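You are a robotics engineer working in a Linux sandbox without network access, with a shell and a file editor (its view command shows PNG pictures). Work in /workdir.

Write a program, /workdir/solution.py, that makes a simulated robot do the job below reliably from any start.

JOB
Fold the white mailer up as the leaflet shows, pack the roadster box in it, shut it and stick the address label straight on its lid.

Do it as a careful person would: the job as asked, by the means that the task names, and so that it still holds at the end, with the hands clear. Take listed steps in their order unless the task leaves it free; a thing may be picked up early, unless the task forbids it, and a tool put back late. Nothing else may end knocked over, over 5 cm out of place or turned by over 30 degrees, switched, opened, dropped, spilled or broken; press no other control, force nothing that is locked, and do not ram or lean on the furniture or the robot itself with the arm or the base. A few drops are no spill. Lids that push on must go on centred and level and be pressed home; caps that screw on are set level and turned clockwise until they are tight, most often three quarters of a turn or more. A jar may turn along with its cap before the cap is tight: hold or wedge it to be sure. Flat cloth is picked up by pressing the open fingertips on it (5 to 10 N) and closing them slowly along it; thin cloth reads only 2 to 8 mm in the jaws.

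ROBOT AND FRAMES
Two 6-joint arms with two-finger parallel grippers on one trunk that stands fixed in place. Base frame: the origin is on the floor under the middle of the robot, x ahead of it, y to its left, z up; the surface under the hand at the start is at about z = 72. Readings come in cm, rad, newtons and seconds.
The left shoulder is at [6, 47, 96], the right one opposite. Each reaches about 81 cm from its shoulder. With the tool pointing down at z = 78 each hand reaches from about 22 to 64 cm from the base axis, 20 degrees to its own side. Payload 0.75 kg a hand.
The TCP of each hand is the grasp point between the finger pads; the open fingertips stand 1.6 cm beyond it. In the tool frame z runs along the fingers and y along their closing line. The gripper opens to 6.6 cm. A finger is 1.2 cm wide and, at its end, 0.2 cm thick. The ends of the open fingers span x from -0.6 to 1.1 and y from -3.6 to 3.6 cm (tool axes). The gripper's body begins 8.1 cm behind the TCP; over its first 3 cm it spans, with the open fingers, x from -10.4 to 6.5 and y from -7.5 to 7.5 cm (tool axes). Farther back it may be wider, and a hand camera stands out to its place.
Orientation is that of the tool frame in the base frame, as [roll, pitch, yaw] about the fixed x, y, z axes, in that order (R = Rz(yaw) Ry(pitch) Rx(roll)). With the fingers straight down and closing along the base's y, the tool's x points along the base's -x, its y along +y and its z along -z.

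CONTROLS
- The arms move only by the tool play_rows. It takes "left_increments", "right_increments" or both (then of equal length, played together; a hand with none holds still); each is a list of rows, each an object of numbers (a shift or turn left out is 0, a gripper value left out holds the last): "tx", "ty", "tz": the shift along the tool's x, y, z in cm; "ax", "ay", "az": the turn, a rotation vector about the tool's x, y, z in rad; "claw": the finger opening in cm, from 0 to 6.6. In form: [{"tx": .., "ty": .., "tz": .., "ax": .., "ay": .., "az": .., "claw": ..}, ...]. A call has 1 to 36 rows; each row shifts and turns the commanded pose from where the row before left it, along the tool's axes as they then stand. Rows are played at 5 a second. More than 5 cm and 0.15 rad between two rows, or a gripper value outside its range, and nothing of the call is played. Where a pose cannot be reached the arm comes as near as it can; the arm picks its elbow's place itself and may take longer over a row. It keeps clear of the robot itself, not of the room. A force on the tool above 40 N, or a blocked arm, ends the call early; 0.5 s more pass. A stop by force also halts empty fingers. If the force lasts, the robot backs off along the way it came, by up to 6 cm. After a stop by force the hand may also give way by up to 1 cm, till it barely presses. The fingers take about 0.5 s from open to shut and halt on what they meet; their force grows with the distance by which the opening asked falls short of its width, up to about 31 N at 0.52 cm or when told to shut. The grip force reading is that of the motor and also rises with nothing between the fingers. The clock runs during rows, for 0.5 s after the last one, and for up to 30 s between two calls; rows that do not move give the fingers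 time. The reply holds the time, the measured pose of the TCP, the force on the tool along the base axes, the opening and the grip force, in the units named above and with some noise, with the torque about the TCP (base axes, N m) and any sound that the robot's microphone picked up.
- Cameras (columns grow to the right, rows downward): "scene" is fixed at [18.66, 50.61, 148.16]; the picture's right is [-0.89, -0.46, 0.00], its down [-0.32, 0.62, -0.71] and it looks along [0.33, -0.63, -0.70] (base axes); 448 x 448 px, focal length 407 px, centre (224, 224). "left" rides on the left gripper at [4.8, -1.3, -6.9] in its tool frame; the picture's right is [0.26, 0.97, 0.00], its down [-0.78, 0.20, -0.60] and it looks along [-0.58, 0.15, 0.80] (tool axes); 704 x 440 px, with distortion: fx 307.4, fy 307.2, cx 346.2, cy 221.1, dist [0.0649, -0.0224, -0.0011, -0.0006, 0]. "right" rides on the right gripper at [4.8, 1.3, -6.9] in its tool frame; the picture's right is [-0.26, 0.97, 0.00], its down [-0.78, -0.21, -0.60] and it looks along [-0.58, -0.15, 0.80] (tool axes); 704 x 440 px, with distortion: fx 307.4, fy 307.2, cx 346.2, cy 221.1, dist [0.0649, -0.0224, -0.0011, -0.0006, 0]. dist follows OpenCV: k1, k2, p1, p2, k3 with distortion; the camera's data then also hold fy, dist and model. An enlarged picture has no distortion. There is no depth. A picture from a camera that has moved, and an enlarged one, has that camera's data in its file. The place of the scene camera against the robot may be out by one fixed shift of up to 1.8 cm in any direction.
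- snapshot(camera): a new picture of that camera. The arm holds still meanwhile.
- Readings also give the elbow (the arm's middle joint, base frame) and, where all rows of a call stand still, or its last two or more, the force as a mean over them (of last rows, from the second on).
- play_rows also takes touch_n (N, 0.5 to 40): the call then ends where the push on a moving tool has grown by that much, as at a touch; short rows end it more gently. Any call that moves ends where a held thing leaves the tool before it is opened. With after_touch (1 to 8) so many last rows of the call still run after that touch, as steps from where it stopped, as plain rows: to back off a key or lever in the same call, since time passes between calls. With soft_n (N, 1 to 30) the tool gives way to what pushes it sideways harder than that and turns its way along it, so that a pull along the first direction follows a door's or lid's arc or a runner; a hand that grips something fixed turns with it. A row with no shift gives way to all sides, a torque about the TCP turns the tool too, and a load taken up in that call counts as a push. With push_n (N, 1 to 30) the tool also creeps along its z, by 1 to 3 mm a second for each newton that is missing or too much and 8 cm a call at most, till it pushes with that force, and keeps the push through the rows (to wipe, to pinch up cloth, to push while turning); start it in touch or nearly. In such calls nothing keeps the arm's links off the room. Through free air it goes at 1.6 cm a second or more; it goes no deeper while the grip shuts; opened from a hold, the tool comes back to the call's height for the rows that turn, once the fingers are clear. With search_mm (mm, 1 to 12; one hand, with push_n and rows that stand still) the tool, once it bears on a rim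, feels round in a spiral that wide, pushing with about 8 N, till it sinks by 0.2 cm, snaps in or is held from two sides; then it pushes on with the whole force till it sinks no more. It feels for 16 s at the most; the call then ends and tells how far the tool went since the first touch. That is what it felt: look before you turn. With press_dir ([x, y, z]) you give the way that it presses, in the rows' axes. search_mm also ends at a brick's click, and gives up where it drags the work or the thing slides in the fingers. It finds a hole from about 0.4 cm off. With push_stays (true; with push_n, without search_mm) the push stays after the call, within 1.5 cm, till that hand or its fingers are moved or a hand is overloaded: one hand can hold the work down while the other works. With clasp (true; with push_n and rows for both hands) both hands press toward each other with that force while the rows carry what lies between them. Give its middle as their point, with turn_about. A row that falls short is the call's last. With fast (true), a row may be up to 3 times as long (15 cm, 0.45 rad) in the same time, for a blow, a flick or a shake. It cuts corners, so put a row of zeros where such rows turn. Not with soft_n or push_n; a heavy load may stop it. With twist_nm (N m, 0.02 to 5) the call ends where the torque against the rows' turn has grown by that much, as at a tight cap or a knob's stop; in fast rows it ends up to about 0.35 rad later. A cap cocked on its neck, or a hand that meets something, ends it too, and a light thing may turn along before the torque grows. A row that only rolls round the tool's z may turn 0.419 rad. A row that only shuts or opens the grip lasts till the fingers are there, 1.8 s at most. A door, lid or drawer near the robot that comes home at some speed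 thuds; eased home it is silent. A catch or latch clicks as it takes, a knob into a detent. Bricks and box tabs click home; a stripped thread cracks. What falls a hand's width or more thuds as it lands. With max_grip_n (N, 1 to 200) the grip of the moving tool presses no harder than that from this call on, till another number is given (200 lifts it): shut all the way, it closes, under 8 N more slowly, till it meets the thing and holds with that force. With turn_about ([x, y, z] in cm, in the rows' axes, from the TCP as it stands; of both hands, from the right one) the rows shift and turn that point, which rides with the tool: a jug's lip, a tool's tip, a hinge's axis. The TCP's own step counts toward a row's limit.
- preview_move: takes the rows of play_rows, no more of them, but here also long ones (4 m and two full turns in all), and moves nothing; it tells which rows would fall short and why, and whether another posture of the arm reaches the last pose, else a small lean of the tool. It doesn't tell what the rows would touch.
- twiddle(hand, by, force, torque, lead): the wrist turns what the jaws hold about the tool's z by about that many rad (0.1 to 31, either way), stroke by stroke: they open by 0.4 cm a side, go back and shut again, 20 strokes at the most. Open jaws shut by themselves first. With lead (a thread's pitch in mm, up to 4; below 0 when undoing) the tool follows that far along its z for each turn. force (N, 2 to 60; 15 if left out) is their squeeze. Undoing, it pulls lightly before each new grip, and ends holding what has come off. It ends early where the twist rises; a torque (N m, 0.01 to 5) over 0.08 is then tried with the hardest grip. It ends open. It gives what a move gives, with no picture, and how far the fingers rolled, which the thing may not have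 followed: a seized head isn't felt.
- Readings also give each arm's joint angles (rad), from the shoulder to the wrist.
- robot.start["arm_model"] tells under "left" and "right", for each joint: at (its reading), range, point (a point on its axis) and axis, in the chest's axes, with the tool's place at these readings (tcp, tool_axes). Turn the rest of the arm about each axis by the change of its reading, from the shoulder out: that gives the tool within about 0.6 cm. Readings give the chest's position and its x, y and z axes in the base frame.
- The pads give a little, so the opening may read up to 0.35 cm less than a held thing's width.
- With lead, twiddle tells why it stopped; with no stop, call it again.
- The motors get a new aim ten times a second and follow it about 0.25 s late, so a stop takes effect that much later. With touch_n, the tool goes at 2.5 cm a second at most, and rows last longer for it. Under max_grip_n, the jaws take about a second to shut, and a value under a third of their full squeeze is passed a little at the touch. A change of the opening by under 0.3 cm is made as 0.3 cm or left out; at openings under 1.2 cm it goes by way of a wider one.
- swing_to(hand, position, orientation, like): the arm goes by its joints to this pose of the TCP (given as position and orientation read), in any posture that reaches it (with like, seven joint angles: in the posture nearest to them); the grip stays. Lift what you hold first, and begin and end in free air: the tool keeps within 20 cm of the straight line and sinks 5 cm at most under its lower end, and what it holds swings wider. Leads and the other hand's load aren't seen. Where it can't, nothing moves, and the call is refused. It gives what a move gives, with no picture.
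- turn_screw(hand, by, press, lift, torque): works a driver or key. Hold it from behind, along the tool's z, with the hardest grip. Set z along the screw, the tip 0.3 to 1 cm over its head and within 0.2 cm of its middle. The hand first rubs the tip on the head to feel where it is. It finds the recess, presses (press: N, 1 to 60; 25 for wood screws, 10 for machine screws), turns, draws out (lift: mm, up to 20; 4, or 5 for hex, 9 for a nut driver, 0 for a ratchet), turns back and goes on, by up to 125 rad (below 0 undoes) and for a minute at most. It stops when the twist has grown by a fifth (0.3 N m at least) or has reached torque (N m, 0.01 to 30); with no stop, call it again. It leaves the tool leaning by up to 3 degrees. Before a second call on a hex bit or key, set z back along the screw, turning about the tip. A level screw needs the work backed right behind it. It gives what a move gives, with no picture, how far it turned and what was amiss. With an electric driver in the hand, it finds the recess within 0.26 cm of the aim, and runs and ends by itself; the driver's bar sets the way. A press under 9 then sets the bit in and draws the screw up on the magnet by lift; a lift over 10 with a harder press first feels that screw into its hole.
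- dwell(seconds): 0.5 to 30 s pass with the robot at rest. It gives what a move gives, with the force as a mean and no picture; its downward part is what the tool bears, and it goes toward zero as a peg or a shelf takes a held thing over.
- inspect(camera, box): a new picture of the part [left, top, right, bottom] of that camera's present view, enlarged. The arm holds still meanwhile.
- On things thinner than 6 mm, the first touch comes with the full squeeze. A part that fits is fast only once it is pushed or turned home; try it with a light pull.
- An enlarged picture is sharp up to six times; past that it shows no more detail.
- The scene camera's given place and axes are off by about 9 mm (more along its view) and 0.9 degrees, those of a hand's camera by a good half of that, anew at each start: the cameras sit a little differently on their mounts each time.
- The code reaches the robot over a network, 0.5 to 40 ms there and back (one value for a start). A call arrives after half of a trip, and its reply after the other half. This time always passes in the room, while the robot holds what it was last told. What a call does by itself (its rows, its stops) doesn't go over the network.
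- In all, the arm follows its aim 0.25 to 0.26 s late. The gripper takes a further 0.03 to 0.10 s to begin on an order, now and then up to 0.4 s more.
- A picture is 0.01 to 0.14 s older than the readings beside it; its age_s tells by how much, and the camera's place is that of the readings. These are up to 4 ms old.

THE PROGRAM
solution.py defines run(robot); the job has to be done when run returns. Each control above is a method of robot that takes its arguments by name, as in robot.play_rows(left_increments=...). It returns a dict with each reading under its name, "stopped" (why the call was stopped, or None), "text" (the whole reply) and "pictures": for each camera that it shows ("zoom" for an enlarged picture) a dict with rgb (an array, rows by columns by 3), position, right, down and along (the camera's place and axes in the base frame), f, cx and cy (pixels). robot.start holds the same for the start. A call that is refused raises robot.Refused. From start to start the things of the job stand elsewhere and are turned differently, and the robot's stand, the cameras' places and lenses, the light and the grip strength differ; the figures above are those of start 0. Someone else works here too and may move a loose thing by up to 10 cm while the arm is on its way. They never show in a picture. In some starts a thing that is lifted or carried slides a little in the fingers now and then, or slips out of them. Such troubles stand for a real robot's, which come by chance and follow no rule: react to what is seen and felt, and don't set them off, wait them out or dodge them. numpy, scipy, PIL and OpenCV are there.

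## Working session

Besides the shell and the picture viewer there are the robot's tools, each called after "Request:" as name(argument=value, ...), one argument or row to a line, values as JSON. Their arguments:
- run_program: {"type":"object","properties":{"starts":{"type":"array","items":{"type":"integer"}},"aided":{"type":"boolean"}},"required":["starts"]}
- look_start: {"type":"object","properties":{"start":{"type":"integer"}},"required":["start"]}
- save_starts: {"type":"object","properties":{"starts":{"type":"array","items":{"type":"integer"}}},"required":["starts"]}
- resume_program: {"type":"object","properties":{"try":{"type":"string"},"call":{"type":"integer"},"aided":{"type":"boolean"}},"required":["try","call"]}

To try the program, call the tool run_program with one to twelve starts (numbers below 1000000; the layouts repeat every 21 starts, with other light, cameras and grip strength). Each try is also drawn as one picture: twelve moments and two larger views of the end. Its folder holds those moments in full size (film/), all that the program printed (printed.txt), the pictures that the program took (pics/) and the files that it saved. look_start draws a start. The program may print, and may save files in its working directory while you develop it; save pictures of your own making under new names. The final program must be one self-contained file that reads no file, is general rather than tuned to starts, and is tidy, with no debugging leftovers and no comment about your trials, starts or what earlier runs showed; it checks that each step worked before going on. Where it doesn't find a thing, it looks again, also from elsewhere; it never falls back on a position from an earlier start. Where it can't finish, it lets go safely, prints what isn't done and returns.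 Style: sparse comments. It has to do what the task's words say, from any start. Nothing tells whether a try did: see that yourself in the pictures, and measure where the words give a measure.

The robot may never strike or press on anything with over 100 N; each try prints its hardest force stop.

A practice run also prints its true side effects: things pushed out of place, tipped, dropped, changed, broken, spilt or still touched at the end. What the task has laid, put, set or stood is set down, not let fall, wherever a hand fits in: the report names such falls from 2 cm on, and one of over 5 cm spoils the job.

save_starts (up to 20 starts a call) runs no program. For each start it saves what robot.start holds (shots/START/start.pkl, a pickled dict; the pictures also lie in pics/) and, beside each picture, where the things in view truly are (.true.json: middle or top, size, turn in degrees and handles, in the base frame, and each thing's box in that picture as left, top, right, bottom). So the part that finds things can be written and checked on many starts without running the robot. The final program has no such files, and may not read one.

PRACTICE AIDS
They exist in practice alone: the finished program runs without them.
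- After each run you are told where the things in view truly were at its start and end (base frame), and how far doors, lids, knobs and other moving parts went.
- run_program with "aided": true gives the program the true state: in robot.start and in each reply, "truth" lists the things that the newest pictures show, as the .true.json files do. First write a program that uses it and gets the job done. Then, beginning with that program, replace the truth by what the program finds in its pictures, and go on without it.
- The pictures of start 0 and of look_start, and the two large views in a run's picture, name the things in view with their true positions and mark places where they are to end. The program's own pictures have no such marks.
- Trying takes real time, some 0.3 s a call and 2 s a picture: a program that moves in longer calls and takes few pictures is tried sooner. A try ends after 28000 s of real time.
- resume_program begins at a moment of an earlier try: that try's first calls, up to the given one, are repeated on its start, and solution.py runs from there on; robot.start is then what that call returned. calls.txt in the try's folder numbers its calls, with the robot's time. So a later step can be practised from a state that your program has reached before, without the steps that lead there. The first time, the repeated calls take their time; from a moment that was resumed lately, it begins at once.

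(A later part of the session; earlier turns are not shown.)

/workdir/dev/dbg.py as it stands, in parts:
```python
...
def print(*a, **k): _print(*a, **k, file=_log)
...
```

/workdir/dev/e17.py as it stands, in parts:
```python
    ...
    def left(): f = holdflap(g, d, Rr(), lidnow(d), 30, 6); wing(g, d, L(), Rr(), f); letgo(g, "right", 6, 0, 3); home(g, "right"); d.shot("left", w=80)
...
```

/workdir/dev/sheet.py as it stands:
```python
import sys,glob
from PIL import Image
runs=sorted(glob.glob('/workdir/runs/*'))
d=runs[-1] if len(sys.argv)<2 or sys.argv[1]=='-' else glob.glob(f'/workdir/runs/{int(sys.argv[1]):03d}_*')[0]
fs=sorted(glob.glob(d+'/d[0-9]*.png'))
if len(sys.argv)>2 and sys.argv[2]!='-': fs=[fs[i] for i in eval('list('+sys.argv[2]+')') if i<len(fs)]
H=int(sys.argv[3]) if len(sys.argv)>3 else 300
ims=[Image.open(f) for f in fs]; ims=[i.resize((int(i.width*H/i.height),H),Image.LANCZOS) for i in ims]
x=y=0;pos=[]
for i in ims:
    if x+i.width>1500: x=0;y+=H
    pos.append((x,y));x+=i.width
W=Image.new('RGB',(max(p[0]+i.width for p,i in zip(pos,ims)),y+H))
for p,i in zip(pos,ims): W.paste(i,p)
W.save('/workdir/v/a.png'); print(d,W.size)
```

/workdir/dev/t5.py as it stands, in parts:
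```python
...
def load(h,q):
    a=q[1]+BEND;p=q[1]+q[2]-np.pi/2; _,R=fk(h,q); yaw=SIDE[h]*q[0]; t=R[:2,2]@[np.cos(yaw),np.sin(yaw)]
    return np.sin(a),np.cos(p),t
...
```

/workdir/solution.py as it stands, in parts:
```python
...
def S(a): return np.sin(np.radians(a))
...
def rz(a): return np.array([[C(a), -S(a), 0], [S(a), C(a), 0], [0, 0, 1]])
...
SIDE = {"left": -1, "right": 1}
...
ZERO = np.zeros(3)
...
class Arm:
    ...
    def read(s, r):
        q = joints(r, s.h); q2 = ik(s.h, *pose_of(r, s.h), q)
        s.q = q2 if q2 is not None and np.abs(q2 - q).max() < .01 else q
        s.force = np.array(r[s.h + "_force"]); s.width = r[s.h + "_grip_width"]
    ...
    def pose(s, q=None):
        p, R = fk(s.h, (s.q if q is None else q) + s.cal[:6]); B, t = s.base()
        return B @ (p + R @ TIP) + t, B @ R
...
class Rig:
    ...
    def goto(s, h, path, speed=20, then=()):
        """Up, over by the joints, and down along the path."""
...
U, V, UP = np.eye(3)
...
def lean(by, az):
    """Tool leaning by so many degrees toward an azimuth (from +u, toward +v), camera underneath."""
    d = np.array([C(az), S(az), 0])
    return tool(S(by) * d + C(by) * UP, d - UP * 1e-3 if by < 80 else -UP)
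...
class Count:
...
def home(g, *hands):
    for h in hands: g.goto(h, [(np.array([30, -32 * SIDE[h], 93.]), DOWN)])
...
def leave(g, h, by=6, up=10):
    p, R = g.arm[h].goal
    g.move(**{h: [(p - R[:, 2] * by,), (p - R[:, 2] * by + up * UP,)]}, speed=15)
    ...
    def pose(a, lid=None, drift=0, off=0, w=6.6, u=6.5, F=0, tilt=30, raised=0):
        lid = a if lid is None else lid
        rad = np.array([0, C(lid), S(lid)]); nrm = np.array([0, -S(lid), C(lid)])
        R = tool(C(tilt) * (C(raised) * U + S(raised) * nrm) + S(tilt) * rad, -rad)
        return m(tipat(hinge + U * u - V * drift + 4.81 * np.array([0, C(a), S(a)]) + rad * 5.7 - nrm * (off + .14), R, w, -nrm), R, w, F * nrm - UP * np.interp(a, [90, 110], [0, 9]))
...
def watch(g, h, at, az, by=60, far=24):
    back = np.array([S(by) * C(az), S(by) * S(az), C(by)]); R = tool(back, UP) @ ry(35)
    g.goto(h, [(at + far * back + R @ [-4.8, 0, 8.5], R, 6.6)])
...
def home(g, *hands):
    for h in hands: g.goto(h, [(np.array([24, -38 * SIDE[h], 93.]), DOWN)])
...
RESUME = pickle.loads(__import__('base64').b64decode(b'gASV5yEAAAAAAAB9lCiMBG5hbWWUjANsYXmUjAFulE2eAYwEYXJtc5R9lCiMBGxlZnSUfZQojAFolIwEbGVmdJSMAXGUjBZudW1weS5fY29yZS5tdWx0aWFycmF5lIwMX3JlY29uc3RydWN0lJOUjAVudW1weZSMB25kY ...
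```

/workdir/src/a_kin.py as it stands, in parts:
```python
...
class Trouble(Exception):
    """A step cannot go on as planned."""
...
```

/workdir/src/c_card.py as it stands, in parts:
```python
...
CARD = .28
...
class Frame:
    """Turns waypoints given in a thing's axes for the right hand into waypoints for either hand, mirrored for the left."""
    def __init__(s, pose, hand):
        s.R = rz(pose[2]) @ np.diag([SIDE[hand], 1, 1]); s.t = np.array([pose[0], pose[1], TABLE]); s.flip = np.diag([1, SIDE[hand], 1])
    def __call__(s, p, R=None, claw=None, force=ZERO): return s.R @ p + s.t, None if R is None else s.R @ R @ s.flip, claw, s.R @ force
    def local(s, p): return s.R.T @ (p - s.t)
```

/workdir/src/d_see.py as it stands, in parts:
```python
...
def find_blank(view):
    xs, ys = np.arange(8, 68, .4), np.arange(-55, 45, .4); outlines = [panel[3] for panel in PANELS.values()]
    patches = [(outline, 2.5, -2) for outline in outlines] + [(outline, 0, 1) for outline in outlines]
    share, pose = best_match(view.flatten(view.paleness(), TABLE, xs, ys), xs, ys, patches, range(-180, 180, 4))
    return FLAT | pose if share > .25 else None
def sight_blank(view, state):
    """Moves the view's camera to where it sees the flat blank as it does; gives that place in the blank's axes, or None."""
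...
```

View /workdir/start0/pics/000_scene.png

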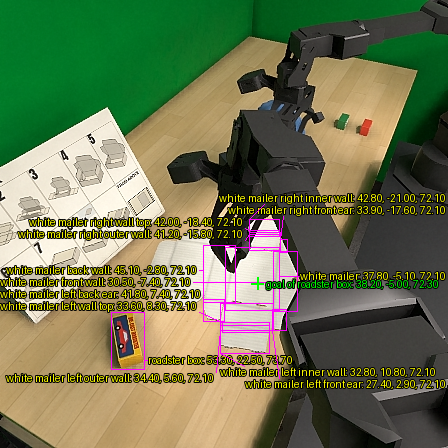

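```bash
cd /workdir; ls runs/09[3-7]*/d0*.png | head -40; python3 - <<'E'
import json,glob,collections
c=collections.defaultdict(list)
for f in glob.glob('shots/*/pics/*.true.json')+glob.glob('shots/*/*.true.json'):
    j=json.load(open(f)); j=j if isinstance(j,list) else j.get('things',j)
    for t in j:
        if not t['name'].startswith('white mailer'): c[t['name']].append(tuple(t['centre']))
for k,v in c.items(): print(k,len(set(v)),sorted(set(v))[:3])
E
python3 dev/sheet.py 95 - 300
```

```text
runs/093_start8/d000.png
runs/093_start8/d001.png
runs/093_start8/d002.png
runs/093_start8/d003.png
runs/093_start8/d004.png
runs/093_start8/d005.png
runs/093_start8/d006.png
runs/093_start8/d007.png
runs/093_start8/d008.png
runs/094_start8/d000.png
runs/094_start8/d001.png
runs/094_start8/d002.png
runs/094_start8/d003.png
runs/094_start8/d004.png
runs/094_start8/d005.png
runs/094_start8/d006.png
runs/094_start8/d007.png
runs/094_start8/d008.png
runs/094_start8/d009.png
runs/094_start8/d010.png
runs/094_start8/d011.png
runs/095_start8/d000.png
runs/096_start8/d000.png
runs/096_start8/d001.png
runs/096_start8/d002.png
runs/096_start8/d003.png
runs/096_start8/d004.png
runs/096_start8/d005.png
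runs/096_start8/d006.png
runs/096_start8/d007.png
runs/096_start8/d008.png
runs/096_start8/d009.png
runs/097_start8/d000.png
runs/097_start8/d001.png
runs/097_start8/d002.png
runs/097_start8/d003.png
runs/097_start8/d004.png
runs/097_start8/d005.png
runs/097_start8/d006.png
runs/097_start8/d007.png
roadster box 20 [(43.4, 20.7, 73.7), (44.9, 9.9, 73.7), (45.3, 11.2, 73.7)]
address label 20 [(39.6, -34.6, 79.5), (40.6, -40.8, 79.5), (41.1, -39.3, 79.5)]
label feeder 14 [(43.9, -34.1, 75.7), (44.9, -41.4, 75.7), (44.9, -41.2, 75.7)]
mailer leaflet 1 [(75.1, -20.4, 85.3)]
red price sign 1 [(29.0, -75.0, 73.7)]
green size sign 1 [(37.0, -75.0, 73.7)]
blue t-shirt 2 [(51.3, -62.1, 75.2), (56.3, -62.1, 75.2)]
/workdir/runs/095_start8 (480, 300)
```

View /workdir/v/a.png

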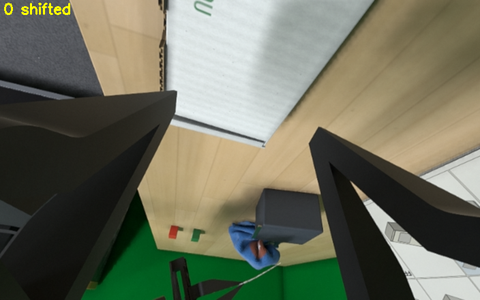

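```bash
cd /workdir; python3 dev/sheet.py 94 - 240
```

```text
/workdir/runs/094_start8 (1392, 720)
```

View /workdir/v/a.png

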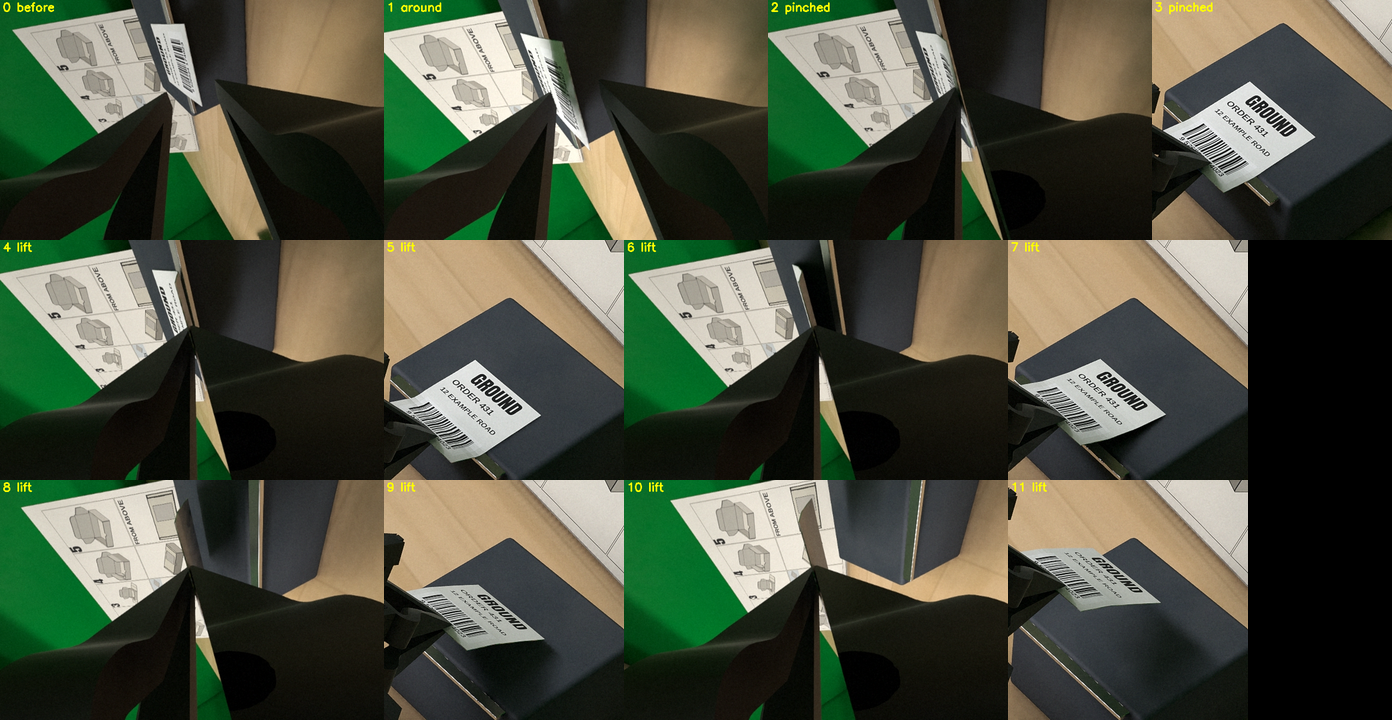

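```bash
cd /workdir/src; python3 - <<'E'
import re
t=open('c_card.py').read()
t=t.replace('''s.R = rz(pose[2]) @ np.diag([SIDE[hand], 1, 1]); s.t = np.array([pose[0], pose[1], TABLE]); s.flip = np.diag([1, SIDE[hand], 1])''','''s.R = rz(pose["yaw"]) @ np.diag([SIDE[hand], 1, 1]); s.t = np.array([pose["x"], pose["y"], TABLE]); s.flip = np.diag([1, SIDE[hand], 1])''')
open('c_card.py','w').write(t)
E
cat > e_job.py <<'E'

"#The job"
BENCH = dict(x=34.5, y=-1.5, yaw=-90)
def low(R):
    """How far the lowest corner of a fingertip lies under its middle."""
    return .6 * abs(R[2, 0])
class Job:
    """The steps of the job, and what is known of the mailer, the box and the label."""
    def __init__(s, robot):
        s.rig = Rig(robot); s.arm = s.rig.arm; s.state = FLAT | BENCH; s.layouts = []; s.box = s.label = None
    def frame(s, hand, pose={}): return Frame(s.state | pose, hand)
    def move(s, hand, path, speed=5, **options): s.rig.move({hand: path}, speed, **options)
    def both(s, hand, pairs, speed=5, **options): s.rig.move(dict(zip((hand, OTHER[hand]), zip(*pairs))), speed, **options)
    def sight(s, hand, toward, by, far, roll):
        """Looks at the flat blank, which tells where the camera truly is."""
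        view = s.rig.watch(hand, s.frame(hand)(4 * V)[0], -SIDE[hand] * toward, by, far, roll); place = view.eye, view.axes
        sighting = sight_blank(view, s.state) if len(s.layouts) > 1 else None
        if not sighting:
            view.eye, view.axes = place; rough = find_blank(view); sighting = rough and sight_blank(view, rough)
        if sighting:
            R = place[1] @ sighting[3].T; x, y, _ = place[0] - R @ sighting[2]
            s.state.update(x=x, y=y, yaw=np.degrees(np.arctan2(R[1, 0], R[0, 0]))); s.layouts[-1][1].append(sighting)
        return bool(sighting)
    def gauge(s, sights, enough):
        """Calibrates both arms on the blank where it now lies."""
        s.layouts.append((s.state, []))
        for hand in SIDE:
            count = 0
            for where in sights:
                if count < enough: count += s.sight(hand, *where)
            s.rig.home(hand)
            if count < 2: raise Trouble("the blank is not seen")
        calibrate(list(s.arm.values()), s.layouts); s.state = dict(s.state)
    def survey(s):
        s.rig.home(*SIDE); s.gauge([(110, 15, 36, None), (165, 22, 32, 1.5), (60, 25, 32, -1.5), (90, 30, 40, None), (130, 30, 30, 0)], 3)
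    def press_down(s, hand, u, v, R, opening, force, top=CARD):
        """Sets both fingertips on a level face."""
        m = s.frame(hand); p = np.array([u, v, top + low(R)]); s.rig.goto(hand, [m(p + 7 * UP, R, opening), m(p + UP, R)])
        s.move(hand, [m(p, R), m(p, R, None, -force * UP)], 4)
        return p, R
    def lay_out(s):
        s.move("right", [s.frame("right", pose)(*grip, None, -14 * UP) for grip in [s.press_down("right", 0, 2, lean(20, 0), OPEN, 14)] for pose in (dict(x=min(s.state["x"], BENCH["x"]), y=(s.state["y"] + BENCH["y"]) / 2), BENCH)], 6)
        s.state.update(BENCH); s.rig.leave("right", 3, 6); s.rig.home("right")
        s.gauge([(90, 20, 24, 0), (150, 35, 24, 2), (30, 35, 24, -2), (100, 50, 24, 1), (60, 50, 24, -1), (180, 15, 26, -2.5), (130, 55, 26, -1)], 7)
STEPS = [("find the blank", Job.survey), ("lay the blank out", Job.lay_out)]
E
cat > z_dev.py <<'E'

import pickle, time as _time, traceback
np.set_printoptions(precision=2, suppress=True, linewidth=200)
_log = open("log.txt", "w", buffering=1)
def log(*a): print(*a, file=_log)
TRUE = {"front": "front wall", "back": "back wall", "lid": "lid", "flap": "tuck flap"}
for _h in SIDE: TRUE |= {f"{_h} {a}": f"{_h} {b}" for a, b in (("front ear", "front ear"), ("back ear", "back ear"), ("wing", "lid wing"), ("outer", "outer wall"), ("top", "wall top"), ("inner", "inner wall"))}
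def short(n): return n if n in ("x", "y", "yaw", "lid", "flap") else "".join(w[0] for w in n.split()).upper()
class Count:
    def __init__(s, robot): s.r = robot; s.n = 0; s.start = robot.start; s.Refused = robot.Refused; s.T = {}; s.fresh = set(); s.t = 0; s.note(robot.start)
    def note(s, r):
        new = {t["name"]: t for t in r.get("truth", [])}; s.T.update(new); s.fresh = set(new); s.t = r["t"]
    def __getattr__(s, k):
        def call(**kw):
            try: r = getattr(s.r, k)(**kw)
            except s.Refused as e: log("  ! refused", k, str(e)[:150]); raise
            s.n += 1; s.note(r)
            t = [l for l in r["text"].split("\n") if l and "joints allow" not in l and not re.match(r"(t|(left_|right_|chest|truth|scene|zoom|left|right)[a-z_ ]*):", l)]
            if t and k not in ("inspect", "snapshot") and "as was asked" not in t[0]: log("  !", s.n, " ".join(t).replace("; the commanded pose is now the measured one", "")[:170])
            return r
        return call
class D: job = robot = None; views = []; offset = ZERO, 0.; stage = ""; notes = []
def true_state(raw=False):
    T = D.robot.T
    if "white mailer" not in T: return {}
    m = T["white mailer"]; out = dict(x=m["centre"][0], y=m["centre"][1], yaw=m["yaw"])
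    if not raw: out = mine(out)
    return out | {k: T["white mailer " + v]["now"] for k, v in TRUE.items() if "white mailer " + v in T}
def mine(pose):
    t, a = D.offset; x, y, _ = rz(a) @ [pose["x"], pose["y"], 0] + t
    return dict(x=x, y=y, yaw=pose["yaw"] + a)
def arms(): return {h: pickle.loads(pickle.dumps(a)) for h, a in D.job.arm.items()}
def plain(a): return dict(vars(a))
_picture = Rig.picture
def picture(s, hand):
    v = _picture(s, hand); v.index = D.robot.n
    D.views.append(dict(n=D.robot.n, stage=D.stage, hand=hand, arms={h: pickle.loads(pickle.dumps(plain(a))) for h, a in s.arm.items()}, lens={k: x for k, x in v.lens.items() if k != "rgb"},
                        png=cv2.imencode(".png", v.lens["rgb"])[1], T=dict(D.robot.T), fresh=set(D.robot.fresh), state=dict(D.job.state), true=true_state(), offset=D.offset))
    return v
Rig.picture = picture
_calibrate = calibrate
def calibrate(arms, layouts):
    t0 = _time.process_time(); left = _calibrate(arms, layouts); T = true_state(True); S = layouts[-1][0]
    if T: D.offset = np.array([S["x"] - T["x"], S["y"] - T["y"], 0]), 0.
    log("  calibrate", left.round(1), "off", D.offset[0][:2], "yaw", round(S["yaw"] - T.get("yaw", 0), 1), f"{_time.process_time() - t0:.1f}s")
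    return left
_sight = Job.sight
def sight(s, hand, *where):
    ok = _sight(s, hand, *where)
    if not ok: log("  no sighting", hand, where, D.robot.n)
    return ok
Job.sight = sight
def shot(tag, w=70):
    if not SHOTS: return
    sc = D.scene; d = np.array([D.job.state["x"], D.job.state["y"], 76]) - sc["position"]; c = np.clip(np.array([d @ sc["right"], d @ sc["down"]]) / (d @ sc["along"]) * sc["f"] + 224, w, 448 - w)
    im = np.ascontiguousarray(D.robot.inspect(camera="scene", box=[int(c[0] - w), int(c[1] - w), int(c[0] + w), int(c[1] + w)])["pictures"]["zoom"]["rgb"]).copy()
    cv2.putText(im, f"{D.robot.n} {tag}", (5, 20), 0, .7, (255, 255, 0), 2); cv2.imwrite(f"d{D.robot.n:04d}.png", im[..., ::-1])
    log(f"  [{D.robot.n}] {tag}:", " ".join(f"{short(k)}={x:.{1 if k in 'xy' else 0}f}" for k, x in true_state().items() if abs(x) > .5))
def at(hand, tag=""):
    m = D.job.frame(hand); a = D.job.arm[hand]; p = m.local(a.pose()[0]); log("   ", tag, hand[0], "tip", p, "err", p - m.local(a.goal[0]), "w", a.width)
def freeze(job):
    layouts = [(pose, [(x[0].hand, *x[1:]) for x in sightings]) for pose, sightings in job.layouts]
    return pickle.dumps(dict(job={k: x for k, x in vars(job).items() if k not in ("rig", "arm", "layouts")}, layouts=layouts, rig={k: x for k, x in vars(job.rig).items() if k not in ("robot", "arm", "heard")},
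                             arms={h: plain(a) for h, a in job.arm.items()}, n=D.robot.n, T=D.robot.T, offset=D.offset, scene=D.scene))
def thaw(job, blob):
    m = pickle.loads(blob); vars(job).update(m["job"]); vars(job.rig).update(m["rig"])
    for h, a in job.arm.items(): vars(a).update(m["arms"][h])
    job.layouts = [(pose, [(job.arm[x[0]], *x[1:]) for x in sightings]) for pose, sightings in m["layouts"]]
    D.robot.n, D.robot.T, D.offset, D.scene = m["n"], m["T"], m["offset"], m["scene"]
def run(robot):
    D.robot = Count(robot); t0 = _time.time(); marks = {}
    if RESUME: robot.start["pictures"] = robot.start.get("pictures") or {}; D.robot.start = dict(robot.start, pictures=RESUME["lenses"])
    job = D.job = Job(D.robot); lenses = {h: {k: x for k, x in p.items() if k != "rgb"} for h, p in D.robot.start["pictures"].items()}; D.scene = lenses["scene"]
    if RESUME: thaw(job, RESUME["blob"])
    try:
        for name, step in STEPS + EXTRA:
            key = step.__name__
            if RESUME and not marks and key != RESUME["key"]: continue
            marks[key] = dict(key=key, n=D.robot.n, blob=freeze(job), lenses=lenses); pickle.dump(marks, open("marks.pkl", "wb"))
            log(f"== {key} @{D.robot.n} sim {D.robot.t:.0f} real {_time.time() - t0:.0f} cpu {_time.process_time():.0f}"); D.stage = key
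            if key == UNTIL: break
            (job.attempt if RETRY else lambda step: step(job))(step)
        log(f"== end @{D.robot.n} sim {D.robot.t:.0f} real {_time.time() - t0:.0f} cpu {_time.process_time():.0f}")
    except Exception:
        log("STOPPED", "".join(traceback.format_exc().splitlines(True)[-9:]))
        for h in SIDE: at(h)
        shot("stop")
        for h in SIDE: job.rig.picture(h)
    finally: pickle.dump(D.views, open("views.pkl", "wb"))
EXTRA = []
E
cat > mk.sh <<'E'
#!/bin/bash
# usage: [FROM=run:key] [UNTIL=key] [SHOTS=1] [RETRY=1] mk.sh [extra files]
cd /workdir/src; cat [a-f]_*.py z_dev.py "$@" > ../solution.py
python3 - <<'P'
import os,glob,pickle,base64
f=os.environ.get("FROM"); e=os.environ.get
if f:
    n,name=f.split(":"); d=glob.glob(f"/workdir/runs/{int(n):03d}_*")[0]; m=pickle.load(open(d+"/marks.pkl","rb"))[name]
    t=f"RESUME = pickle.loads(__import__('base64').b64decode({base64.b64encode(pickle.dumps(m))!r}))\n"; print("try",os.path.basename(d),"call",m["n"])
else: t="RESUME = None\n"
open("/workdir/solution.py","a").write(t+f"UNTIL = {e('UNTIL')!r}; SHOTS = {int(e('SHOTS',1))}; RETRY = {int(e('RETRY',0))}; CHEAT = {int(e('CHEAT',0))}\n")
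P
python3 -m py_compile ../solution.py
E
chmod +x mk.sh
cat > x1.py <<'E'
def extra(s):
    T = D.robot.T
    s.rig.watch("left", np.array([50, 19, 72.]), 150, 15, 34)
    if "roadster box" in T:
        c = np.array(T["roadster box"]["centre"]); s.rig.watch("left", c, 170, 25, 22); s.rig.watch("left", c, 90, 25, 22)
    s.rig.home("left")
    s.rig.watch("right", np.array([49, -38, 79.5]), -170, 15, 30)
    if "address label" in T:
        c = np.array(T["address label"]["centre"]); s.rig.watch("right", c, 180, 25, 19); s.rig.watch("right", c, 90, 30, 19)
    s.rig.home("right")
STEPS.insert(1, ("x", extra))
E
./mk.sh x1.py
```

```text
(no output)
```

Request:
run_program(
  starts=[8,0,5,18],
  aided=true,
)

```text
start 8: the program crashed; ended at 7 s after 5 calls; force stops 0; side effects: none; picture: runs/099_start8/film.png
truly, at the start (base frame, cm): white mailer middle [37.9, -1.5, 72.1], turned -85.0 degrees; roadster box middle [53.6, 31.9, 73.7], turned 41.0 degrees; white mailer inside top [38.3, -1.5, 72.3], turned -85.0 degrees; address label middle [52.9, -34.6, 79.5], turned -79.0 degrees; white mailer left outer wall middle [36.9, 9.7, 72.1], turned to -0.0 degrees (shut 90.0, open 0.0); white mailer left wall top middle [36.6, 12.4, 72.1], turned to 0.0 degrees (shut 90.0, open 0.0); white mailer left front ear middle [29.4, 8.5, 72.1], turned to -0.0 degrees (shut 90.0, open 0.0); white mailer left inner wall middle [36.4, 15.1, 72.1], turned to 0.0 degrees (shut 90.0, open 0.0); white mailer left back ear middle [44.4, 9.9, 72.1], turned to 0.0 degrees (shut 90.0, open 0.0); white mailer right front ear middle [31.3, -12.9, 72.1], turned to -0.0 degrees (shut 90.0, open 0.0); white mailer front wall middle [30.3, -2.2, 72.1],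 turned to 0.0 degrees (shut 90.0, open 0.0); white mailer right outer wall middle [38.9, -12.7, 72.1], turned to -0.0 degrees (shut 90.0, open 0.0); white mailer right wall top middle [39.1, -15.4, 72.1], turned to 0.0 degrees (shut 90.0, open 0.0); white mailer right inner wall middle [39.4, -18.1, 72.1], turned to 0.0 degrees (shut 90.0, open 0.0); white mailer back wall middle [45.5, -0.8, 72.1], turned to -0.0 degrees (shut 90.0, open 0.0); white mailer left lid wing middle [52.2, 9.2, 72.1], turned to 0.0 degrees (shut 90.0, open 0.0)
truly, at the end (base frame, cm): white mailer middle [37.9, -1.5, 72.1], turned -85.0 degrees; roadster box middle [53.6, 31.9, 73.7], turned 41.0 degrees; white mailer inside top [38.3, -1.5, 72.3], turned -85.0 degrees; address label middle [52.9, -34.6, 79.5], turned -79.0 degrees; white mailer left outer wall middle [36.9, 9.7, 72.1], turned to -0.0 degrees (shut 90.0, open 0.0); white mailer back wall middle [45.5, -0.8, 72.1], turned to -0.0 degrees (shut 90.0, open 0.0); white mailer front wall middle [30.3, -2.2, 72.1], turned to 0.0 degrees (shut 90.0, open 0.0); white mailer left wall top middle [36.6, 12.4, 72.1], turned to 0.0 degrees (shut 90.0, open 0.0); white mailer left back ear middle [44.4, 9.9, 72.1], turned to 0.0 degrees (shut 90.0, open 0.0); white mailer left front ear middle [29.4, 8.5, 72.1], turned to -0.0 degrees (shut 90.0, open 0.0); white mailer left inner wall middle [36.4, 15.1, 72.1], turned to 0.0 degrees (shut 90.0, open 0.0); white mailer lid middle [53.0, -0.2, 72.1], turned to -0.0 degrees (shut 90.0, open 0.0); white mailer right outer wall middle [38.9, -12.7, 72.1], turned to -0.0 degrees (shut 90.0, open 0.0); white mailer left lid wing middle [52.2, 9.2, 72.1], turned to 0.0 degrees (shut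 90.0, open 0.0); white mailer right back ear middle [46.3, -11.5, 72.1], turned to 0.0 degrees (shut 90.0, open 0.0); white mailer right front ear middle [31.3, -12.9, 72.1], turned to -0.0 degrees (shut 90.0, open 0.0)
truly, parts that move: white mailer left outer wall turns from 90 (shut) to 0 (open) degrees: -0 at the start, -0 to -0 on the way, -0 at the end; white mailer left wall top turns from 90 (shut) to 0 (open) degrees: 0 at the start, 0 to 0 on the way, 0 at the end; white mailer left front ear turns from 90 (shut) to 0 (open) degrees: -0 at the start, -0 to -0 on the way, -0 at the end; white mailer left inner wall turns from 90 (shut) to 0 (open) degrees: 0 at the start, 0 to 0 on the way, 0 at the end; white mailer left back ear turns from 90 (shut) to 0 (open) degrees: 0 at the start, 0 to 0 on the way, 0 at the end; white mailer right front ear turns from 90 (shut) to 0 (open) degrees: -0 at the start, -0 to -0 on the way, -0 at the end; white mailer front wall turns from 90 (shut) to 0 (open) degrees: 0 at the start, 0 to 0 on the way, 0 at the end; white mailer right outer wall turns from 90 (shut) to 0 (open) degrees: -0 at the start, -0 to -0 on the way, -0 at the end
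 3)
                       ~~~~~~~^^^^^^^^^^^^^^^^^^^^^^^^^^^^^^^^^^^^^^^^^^^^^^^^^^^^^^^^^^^^^^^^^^^^^^^^^^^^^^^^^^^^^^^^^^^^^^^^^^^^^^^^
  File "solution.py", line 550, in gauge
    if count < enough: count += s.sight(hand, *where)
                                ~~~~~~~^^^^^^^^^^^^^^
  File "solution.py", line 614, in sight
    ok = _sight(s, hand, *where)
  File "solution.py", line 536, in sight
    view = s.rig.watch(hand, s.frame(hand)(4 * V)[0], -SIDE[hand] * toward, by, far, roll); place = view.eye, view.axes
  File "solution.py", line 272, in watch
    return s.picture(hand)
           ~~~~~~~~~^^^^^^
  File "solution.py", line 601, in picture
    v = _picture(s, hand); v.index = D.robot.n
  File "solution.py", line 274, in picture
    def picture(s, hand): return View(s, hand, s.call("snapshot", camera=hand)["pictures"][hand])
                                               ~~~~~~^^^^^^^^^^^^^^^^^^^^^^^^^
  File "solution.py", line 141, in call
    try: reply = getattr(s.robot, name)(**arguments)
                 ~~~~~~~~~~~~~~~~~~~~~~^^^^^^^^^^^^^
  File "solution.py", line 582, in call
    s.n += 1; s.note(r)
              ~~~~~~^^^
  File "solution.py", line 577, in note
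    new = {t["name"]: t for t in r.get("truth", [])}; s.T.update(new); s.fresh = set(new); s.t = r["t"]
                                                                                                 ~^^^^^
KeyError: 't'

During handling of the above exception, another exception occurred:

Traceback (most recent call last):
  File "solution.py", line 652, in run
    shot("stop")
    ~~~~^^^^^^^^
  File "solution.py", line 621, in shot
    im = np.ascontiguousarray(D.robot.inspect(camera="scene", box=[int(c[0] - w), int(c[1] - w), int(c[0] + w), int(c[1] + w)])["pictures"]["zoom"]["rgb"]).copy()
                              ~~~~~~~~~~~~~~~^^^^^^^^^^^^^^^^^^^^^^^^^^^^^^^^^^^^^^^^^^^^^^^^^^^^^^^^^^^^^^^^^^^^^^^^^^^^^^^^^^
  File "solution.py", line 582, in call
    s.n += 1; s.note(r)
              ~~~~~~^^^
  File "solution.py", line 577, in note
    new = {t["name"]: t for t in r.get("truth", [])}; s.T.update(new); s.fresh = set(new); s.t = r["t"]
                                                                                                 ~^^^^^
KeyError: 't'

start 0: the program crashed; ended at 7 s after 5 calls; force stops 0; side effects: none; picture: runs/099_start0/film.png
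truly, at the start (base frame, cm): white mailer middle [37.8, -5.1, 72.1], turned -73.0 degrees; roadster box middle [53.3, 22.5, 73.7], turned 136.0 degrees; white mailer inside top [38.2, -5.0, 72.3], turned -73.0 degrees; address label middle [51.1, -34.1, 79.5], turned -127.0 degrees; white mailer right front ear middle [33.9, -17.6, 72.1], turned to -0.0 degrees (shut 90.0, open 0.0); white mailer right outer wall middle [41.2, -15.8, 72.1], turned to -0.0 degrees (shut 90.0, open 0.0); white mailer right wall top middle [42.0, -18.4, 72.1], turned to 0.0 degrees (shut 90.0, open 0.0); white mailer right inner wall middle [42.8, -21.0, 72.1], turned to 0.0 degrees (shut 90.0, open 0.0); white mailer left inner wall middle [32.8, 10.8, 72.1], turned to 0.0 degrees (shut 90.0, open 0.0); white mailer left wall top middle [33.6, 8.3, 72.1], turned to 0.0 degrees (shut 90.0, open 0.0); white mailer right back ear middle [48.2, -13.1, 72.1], turned to 0.0 degrees (shut 90.0, open 0.0); white mailer left outer wall middle [34.4, 5.6, 72.1], turned to -0.0 degrees (shut 90.0, open 0.0); white mailer front wall middle [30.5, -7.4, 72.1], turned to 0.0 degrees (shut 90.0, open 0.0); white mailer left back ear middle [41.8, 7.4, 72.1], turned to 0.0 degrees (shut 90.0, open 0.0); white mailer left front ear middle [27.4, 2.9, 72.1], turned to -0.0 degrees (shut 90.0, open 0.0); white mailer back wall middle [45.1, -2.8, 72.1], turned to -0.0 degrees (shut 90.0, open 0.0)
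truly, at the end (base frame, cm): white mailer middle [37.8, -5.1, 72.1], turned -73.0 degrees; roadster box middle [53.3, 22.5, 73.7], turned 136.0 degrees; white mailer inside top [38.2, -5.0, 72.3], turned -73.0 degrees; address label middle [51.1, -34.1, 79.5], turned -127.0 degrees; white mailer left outer wall middle [34.4, 5.6, 72.1], turned to -0.0 degrees (shut 90.0, open 0.0); white mailer left back ear middle [41.8, 7.4, 72.1], turned to 0.0 degrees (shut 90.0, open 0.0); white mailer left wall top middle [33.6, 8.3, 72.1], turned to 0.0 degrees (shut 90.0, open 0.0); white mailer left inner wall middle [32.8, 10.8, 72.1], turned to 0.0 degrees (shut 90.0, open 0.0); white mailer back wall middle [45.1, -2.8, 72.1], turned to -0.0 degrees (shut 90.0, open 0.0); white mailer left front ear middle [27.4, 2.9, 72.1], turned to -0.0 degrees (shut 90.0, open 0.0); white mailer left lid wing middle [49.6, 8.5, 72.1], turned to 0.0 degrees (shut 90.0, open 0.0); white mailer front wall middle [30.5, -7.4, 72.1], turned to 0.0 degrees (shut 90.0, open 0.0); white mailer lid middle [52.3, -0.6, 72.1], turned to -0.0 degrees (shut 90.0, open 0.0); white mailer right front ear middle [33.9, -17.6, 72.1], turned to -0.0 degrees (shut 90.0, open 0.0); white mailer right back ear middle [48.2, -13.1, 72.1], turned to 0.0 degrees (shut 90.0, open 0.0); white mailer right outer wall middle [41.2, -15.8, 72.1], turned to -0.0 degrees (shut 90.0, open 0.0)
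truly, parts that move: white mailer right front ear turns from 90 (shut) to 0 (open) degrees: -0 at the start, -0 to -0 on the way, -0 at the end; white mailer right outer wall turns from 90 (shut) to 0 (open) degrees: -0 at the start, -0 to -0 on the way, -0 at the end; white mailer right wall top turns from 90 (shut) to 0 (open) degrees: 0 at the start, 0 to 0 on the way, 0 at the end; white mailer right inner wall turns from 90 (shut) to 0 (open) degrees: 0 at the start, 0 to 0 on the way, 0 at the end; white mailer left inner wall turns from 90 (shut) to 0 (open) degrees: 0 at the start, 0 to 0 on the way, 0 at the end; white mailer left wall top turns from 90 (shut) to 0 (open) degrees: 0 at the start, 0 to 0 on the way, 0 at the end; white mailer right back ear turns from 90 (shut) to 0 (open) degrees: 0 at the start, 0 to 0 on the way, 0 at the end; white mailer left outer wall turns from 90 (shut) to 0 (open) degrees: -0 at the start, -0 to -0 on the way, -0 at the end
 3)
                       ~~~~~~~^^^^^^^^^^^^^^^^^^^^^^^^^^^^^^^^^^^^^^^^^^^^^^^^^^^^^^^^^^^^^^^^^^^^^^^^^^^^^^^^^^^^^^^^^^^^^^^^^^^^^^^^
  File "solution.py", line 550, in gauge
    if count < enough: count += s.sight(hand, *where)
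                                ~~~~~~~^^^^^^^^^^^^^^
  File "solution.py", line 614, in sight
    ok = _sight(s, hand, *where)
  File "solution.py", line 536, in sight
    view = s.rig.watch(hand, s.frame(hand)(4 * V)[0], -SIDE[hand] * toward, by, far, roll); place = view.eye, view.axes
  File "solution.py", line 272, in watch
    return s.picture(hand)
           ~~~~~~~~~^^^^^^
  File "solution.py", line 601, in picture
    v = _picture(s, hand); v.index = D.robot.n
  File "solution.py", line 274, in picture
    def picture(s, hand): return View(s, hand, s.call("snapshot", camera=hand)["pictures"][hand])
                                               ~~~~~~^^^^^^^^^^^^^^^^^^^^^^^^^
  File "solution.py", line 141, in call
    try: reply = getattr(s.robot, name)(**arguments)
                 ~~~~~~~~~~~~~~~~~~~~~~^^^^^^^^^^^^^
  File "solution.py", line 582, in call
    s.n += 1; s.note(r)
              ~~~~~~^^^
  File "solution.py", line 577, in note
    new = {t["name"]: t for t in r.get("truth", [])}; s.T.update(new); s.fresh = set(new); s.t = r["t"]
                                                                                                 ~^^^^^
KeyError: 't'

During handling of the above exception, another exception occurred:

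Traceback (most recent call last):
  File "solution.py", line 652, in run
    shot("stop")
    ~~~~^^^^^^^^
  File "solution.py", line 621, in shot
    im = np.ascontiguousarray(D.robot.inspect(camera="scene", box=[int(c[0] - w), int(c[1] - w), int(c[0] + w), int(c[1] + w)])["pictures"]["zoom"]["rgb"]).copy()
                              ~~~~~~~~~~~~~~~^^^^^^^^^^^^^^^^^^^^^^^^^^^^^^^^^^^^^^^^^^^^^^^^^^^^^^^^^^^^^^^^^^^^^^^^^^^^^^^^^^
  File "solution.py", line 582, in call
    s.n += 1; s.note(r)
              ~~~~~~^^^
  File "solution.py", line 577, in note
    new = {t["name"]: t for t in r.get("truth", [])}; s.T.update(new); s.fresh = set(new); s.t = r["t"]
                                                                                                 ~^^^^^
KeyError: 't'

start 5: the program crashed; ended at 7 s after 5 calls; force stops 0; side effects: none; picture: runs/099_start5/film.png
truly, at the start (base frame, cm): white mailer middle [32.4, -2.4, 72.1], turned -83.0 degrees; roadster box middle [56.9, 15.1, 73.7], turned -73.0 degrees; white mailer inside top [32.8, -2.4, 72.3], turned -83.0 degrees; address label middle [48.8, -32.7, 79.5], turned -107.0 degrees; label feeder middle [52.9, -33.9, 75.7], turned -107.0 degrees; white mailer right inner wall middle [34.3, -19.0, 72.1], turned to 0.0 degrees (shut 90.0, open 0.0); white mailer right wall top middle [34.0, -16.3, 72.1], turned to 0.0 degrees (shut 90.0, open 0.0); white mailer right back ear middle [41.1, -12.2, 72.1], turned to 0.0 degrees (shut 90.0, open 0.0); white mailer left outer wall middle [31.1, 8.7, 72.1], turned to -0.0 degrees (shut 90.0, open 0.0); white mailer left back ear middle [38.6, 9.1, 72.1], turned to 0.0 degrees (shut 90.0, open 0.0); white mailer left wall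 top middle [30.8, 11.5, 72.1], turned to 0.0 degrees (shut 90.0, open 0.0); white mailer right outer wall middle [33.7, -13.6, 72.1], turned to -0.0 degrees (shut 90.0, open 0.0); white mailer left inner wall middle [30.5, 14.1, 72.1], turned to 0.0 degrees (shut 90.0, open 0.0); white mailer right lid wing middle [48.7, -10.0, 72.1], turned to 0.0 degrees (shut 90.0, open 0.0); white mailer left front ear middle [23.7, 7.4, 72.1], turned to -0.0 degrees (shut 90.0, open 0.0); white mailer back wall middle [40.0, -1.5, 72.1], turned to -0.0 degrees (shut 90.0, open 0.0)
truly, at the end (base frame, cm): white mailer middle [32.4, -2.4, 72.1], turned -83.0 degrees; roadster box middle [56.9, 15.1, 73.7], turned -73.0 degrees; white mailer inside top [32.8, -2.4, 72.3], turned -83.0 degrees; address label middle [48.8, -32.7, 79.5], turned -107.0 degrees; white mailer left back ear middle [38.6, 9.1, 72.1], turned to 0.0 degrees (shut 90.0, open 0.0); white mailer back wall middle [40.0, -1.5, 72.1], turned to -0.0 degrees (shut 90.0, open 0.0); white mailer left outer wall middle [31.1, 8.7, 72.1], turned to -0.0 degrees (shut 90.0, open 0.0); white mailer left lid wing middle [46.5, 8.7, 72.1], turned to 0.0 degrees (shut 90.0, open 0.0); white mailer left wall top middle [30.8, 11.5, 72.1], turned to 0.0 degrees (shut 90.0, open 0.0); white mailer lid middle [47.4, -0.7, 72.1], turned to -0.0 degrees (shut 90.0, open 0.0); white mailer left inner wall middle [30.5, 14.1, 72.1], turned to 0.0 degrees (shut 90.0, open 0.0); white mailer left front ear middle [23.7, 7.4, 72.1], turned to -0.0 degrees (shut 90.0, open 0.0); white mailer front wall middle [24.8, -3.3, 72.1], turned to 0.0 degrees (shut 90.0, open 0.0); white mailer right back ear middle [41.1, -12.2, 72.1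], turned to 0.0 degrees (shut 90.0, open 0.0); white mailer right inner wall middle [34.3, -19.0, 72.1], turned to 0.0 degrees (shut 90.0, open 0.0); white mailer tuck flap middle [54.5, 0.1, 72.1], turned to 0.0 degrees (shut 90.0, open 0.0)
truly, parts that move: white mailer right inner wall turns from 90 (shut) to 0 (open) degrees: 0 at the start, 0 to 0 on the way, 0 at the end; white mailer right wall top turns from 90 (shut) to 0 (open) degrees: 0 at the start, 0 to 0 on the way, 0 at the end; white mailer right back ear turns from 90 (shut) to 0 (open) degrees: 0 at the start, 0 to 0 on the way, 0 at the end; white mailer left outer wall turns from 90 (shut) to 0 (open) degrees: -0 at the start, -0 to -0 on the way, -0 at the end; white mailer left back ear turns from 90 (shut) to 0 (open) degrees: 0 at the start, 0 to 0 on the way, 0 at the end; white mailer left wall top turns from 90 (shut) to 0 (open) degrees: 0 at the start, 0 to 0 on the way, 0 at the end; white mailer right outer wall turns from 90 (shut) to 0 (open) degrees: -0 at the start, -0 to -0 on the way, -0 at the end; white mailer left inner wall turns from 90 (shut) to 0 (open) degrees: 0 at the start, 0 to 0 on the way, 0 at the end
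 3)
                       ~~~~~~~^^^^^^^^^^^^^^^^^^^^^^^^^^^^^^^^^^^^^^^^^^^^^^^^^^^^^^^^^^^^^^^^^^^^^^^^^^^^^^^^^^^^^^^^^^^^^^^^^^^^^^^^
  File "solution.py", line 550, in gauge
    if count < enough: count += s.sight(hand, *where)
                                ~~~~~~~^^^^^^^^^^^^^^
  File "solution.py", line 614, in sight
    ok = _sight(s, hand, *where)
  File "solution.py", line 536, in sight
    view = s.rig.watch(hand, s.frame(hand)(4 * V)[0], -SIDE[hand] * toward, by, far, roll); place = view.eye, view.axes
  File "solution.py", line 272, in watch
    return s.picture(hand)
           ~~~~~~~~~^^^^^^
  File "solution.py", line 601, in picture
    v = _picture(s, hand); v.index = D.robot.n
  File "solution.py", line 274, in picture
    def picture(s, hand): return View(s, hand, s.call("snapshot", camera=hand)["pictures"][hand])
                                               ~~~~~~^^^^^^^^^^^^^^^^^^^^^^^^^
  File "solution.py", line 141, in call
    try: reply = getattr(s.robot, name)(**arguments)
                 ~~~~~~~~~~~~~~~~~~~~~~^^^^^^^^^^^^^
  File "solution.py", line 582, in call
    s.n += 1; s.note(r)
              ~~~~~~^^^
  File "solution.py", line 577, in note
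    new = {t["name"]: t for t in r.get("truth", [])}; s.T.update(new); s.fresh = set(new); s.t = r["t"]
                                                                                                 ~^^^^^
KeyError: 't'

During handling of the above exception, another exception occurred:

Traceback (most recent call last):
  File "solution.py", line 652, in run
    shot("stop")
    ~~~~^^^^^^^^
  File "solution.py", line 621, in shot
    im = np.ascontiguousarray(D.robot.inspect(camera="scene", box=[int(c[0] - w), int(c[1] - w), int(c[0] + w), int(c[1] + w)])["pictures"]["zoom"]["rgb"]).copy()
                              ~~~~~~~~~~~~~~~^^^^^^^^^^^^^^^^^^^^^^^^^^^^^^^^^^^^^^^^^^^^^^^^^^^^^^^^^^^^^^^^^^^^^^^^^^^^^^^^^^
  File "solution.py", line 582, in call
    s.n += 1; s.note(r)
              ~~~~~~^^^
  File "solution.py", line 577, in note
    new = {t["name"]: t for t in r.get("truth", [])}; s.T.update(new); s.fresh = set(new); s.t = r["t"]
                                                                                                 ~^^^^^
KeyError: 't'

start 18: the program crashed; ended at 7 s after 5 calls; force stops 0; side effects: none; picture: runs/099_start18/film.png
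truly, at the start (base frame, cm): white mailer middle [32.9, -2.8, 72.1], turned -75.0 degrees; roadster box middle [56.7, 20.3, 73.7], turned -138.0 degrees; white mailer inside top [33.3, -2.7, 72.3], turned -75.0 degrees; address label middle [52.7, -31.3, 79.5], turned -125.0 degrees; white mailer right inner wall middle [37.3, -18.9, 72.1], turned to 0.0 degrees (shut 90.0, open 0.0); white mailer right wall top middle [36.6, -16.3, 72.1], turned to 0.0 degrees (shut 90.0, open 0.0); white mailer right outer wall middle [35.9, -13.6, 72.1], turned to -0.0 degrees (shut 90.0, open 0.0); white mailer right back ear middle [43.0, -11.2, 72.1], turned to 0.0 degrees (shut 90.0, open 0.0); white mailer right front ear middle [28.5, -15.1, 72.1], turned to -0.0 degrees (shut 90.0, open 0.0); white mailer right lid wing middle [50.1, -7.8, 72.1], turned to 0.0 degrees (shut 90.0, open 0.0); white mailer back wall middle [40.3, -0.8, 72.1], turned to -0.0 degrees (shut 90.0, open 0.0); white mailer front wall middle [25.5, -4.8, 72.1], turned to 0.0 degrees (shut 90.0, open 0.0); white mailer left inner wall middle [28.5, 13.3, 72.1], turned to 0.0 degrees (shut 90.0, open 0.0); white mailer left wall top middle [29.2, 10.7, 72.1], turned to 0.0 degrees (shut 90.0, open 0.0); label feeder middle [56.2, -33.8, 75.7], turned -125.0 degrees; white mailer left outer wall middle [29.9, 8.1, 72.1], turned to -0.0 degrees (shut 90.0, open 0.0)
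truly, at the end (base frame, cm): white mailer middle [32.9, -2.8, 72.1], turned -75.0 degrees; roadster box middle [56.7, 20.3, 73.7], turned -138.0 degrees; white mailer inside top [33.3, -2.7, 72.3], turned -75.0 degrees; address label middle [52.7, -31.3, 79.5], turned -125.0 degrees; white mailer back wall middle [40.3, -0.8, 72.1], turned to -0.0 degrees (shut 90.0, open 0.0); white mailer left back ear middle [37.3, 9.6, 72.1], turned to 0.0 degrees (shut 90.0, open 0.0); white mailer left outer wall middle [29.9, 8.1, 72.1], turned to -0.0 degrees (shut 90.0, open 0.0); white mailer lid middle [47.5, 1.2, 72.1], turned to -0.0 degrees (shut 90.0, open 0.0); white mailer left lid wing middle [45.2, 10.3, 72.1], turned to 0.0 degrees (shut 90.0, open 0.0); white mailer left wall top middle [29.2, 10.7, 72.1], turned to 0.0 degrees (shut 90.0, open 0.0); white mailer left inner wall middle [28.5, 13.3, 72.1], turned to 0.0 degrees (shut 90.0, open 0.0); white mailer front wall middle [25.5, -4.8, 72.1], turned to 0.0 degrees (shut 90.0, open 0.0); white mailer left front ear middle [22.8, 5.6, 72.1], turned to -0.0 degrees (shut 90.0, open 0.0); white mailer right back ear middle [43.0, -11.2, 72.1], turned to 0.0 degrees (shut 90.0, open 0.0); white mailer right lid wing middle [50.1, -7.8, 72.1], turned to 0.0 degrees (shut 90.0, open 0.0); white mailer right outer wall middle [35.9, -13.6, 72.1], turned to -0.0 degrees (shut 90.0, open 0.0)
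truly, parts that move: white mailer right inner wall turns from 90 (shut) to 0 (open) degrees: 0 at the start, 0 to 0 on the way, 0 at the end; white mailer right wall top turns from 90 (shut) to 0 (open) degrees: 0 at the start, 0 to 0 on the way, 0 at the end; white mailer right outer wall turns from 90 (shut) to 0 (open) degrees: -0 at the start, -0 to -0 on the way, -0 at the end; white mailer right back ear turns from 90 (shut) to 0 (open) degrees: 0 at the start, 0 to 0 on the way, 0 at the end; white mailer right front ear turns from 90 (shut) to 0 (open) degrees: -0 at the start, -0 to -0 on the way, -0 at the end; white mailer right lid wing turns from 90 (shut) to 0 (open) degrees: 0 at the start, 0 to 0 on the way, 0 at the end; white mailer back wall turns from 90 (shut) to 0 (open) degrees: -0 at the start, -0 to -0 on the way, -0 at the end; white mailer front wall turns from 90 (shut) to 0 (open) degrees: 0 at the start, 0 to 0 on the way, 0 at the end
 3)
                       ~~~~~~~^^^^^^^^^^^^^^^^^^^^^^^^^^^^^^^^^^^^^^^^^^^^^^^^^^^^^^^^^^^^^^^^^^^^^^^^^^^^^^^^^^^^^^^^^^^^^^^^^^^^^^^^
  File "solution.py", line 550, in gauge
    if count < enough: count += s.sight(hand, *where)
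                                ~~~~~~~^^^^^^^^^^^^^^
  File "solution.py", line 614, in sight
    ok = _sight(s, hand, *where)
  File "solution.py", line 536, in sight
    view = s.rig.watch(hand, s.frame(hand)(4 * V)[0], -SIDE[hand] * toward, by, far, roll); place = view.eye, view.axes
  File "solution.py", line 272, in watch
    return s.picture(hand)
           ~~~~~~~~~^^^^^^
  File "solution.py", line 601, in picture
    v = _picture(s, hand); v.index = D.robot.n
  File "solution.py", line 274, in picture
    def picture(s, hand): return View(s, hand, s.call("snapshot", camera=hand)["pictures"][hand])
                                               ~~~~~~^^^^^^^^^^^^^^^^^^^^^^^^^
  File "solution.py", line 141, in call
    try: reply = getattr(s.robot, name)(**arguments)
                 ~~~~~~~~~~~~~~~~~~~~~~^^^^^^^^^^^^^
  File "solution.py", line 582, in call
    s.n += 1; s.note(r)
              ~~~~~~^^^
  File "solution.py", line 577, in note
    new = {t["name"]: t for t in r.get("truth", [])}; s.T.update(new); s.fresh = set(new); s.t = r["t"]
                                                                                                 ~^^^^^
KeyError: 't'

During handling of the above exception, another exception occurred:

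Traceback (most recent call last):
  File "solution.py", line 652, in run
    shot("stop")
    ~~~~^^^^^^^^
  File "solution.py", line 621, in shot
    im = np.ascontiguousarray(D.robot.inspect(camera="scene", box=[int(c[0] - w), int(c[1] - w), int(c[0] + w), int(c[1] + w)])["pictures"]["zoom"]["rgb"]).copy()
                              ~~~~~~~~~~~~~~~^^^^^^^^^^^^^^^^^^^^^^^^^^^^^^^^^^^^^^^^^^^^^^^^^^^^^^^^^^^^^^^^^^^^^^^^^^^^^^^^^^
  File "solution.py", line 582, in call
    s.n += 1; s.note(r)
              ~~~~~~^^^
  File "solution.py", line 577, in note
    new = {t["name"]: t for t in r.get("truth", [])}; s.T.update(new); s.fresh = set(new); s.t = r["t"]
                                                                                                 ~^^^^^
KeyError: 't'
```

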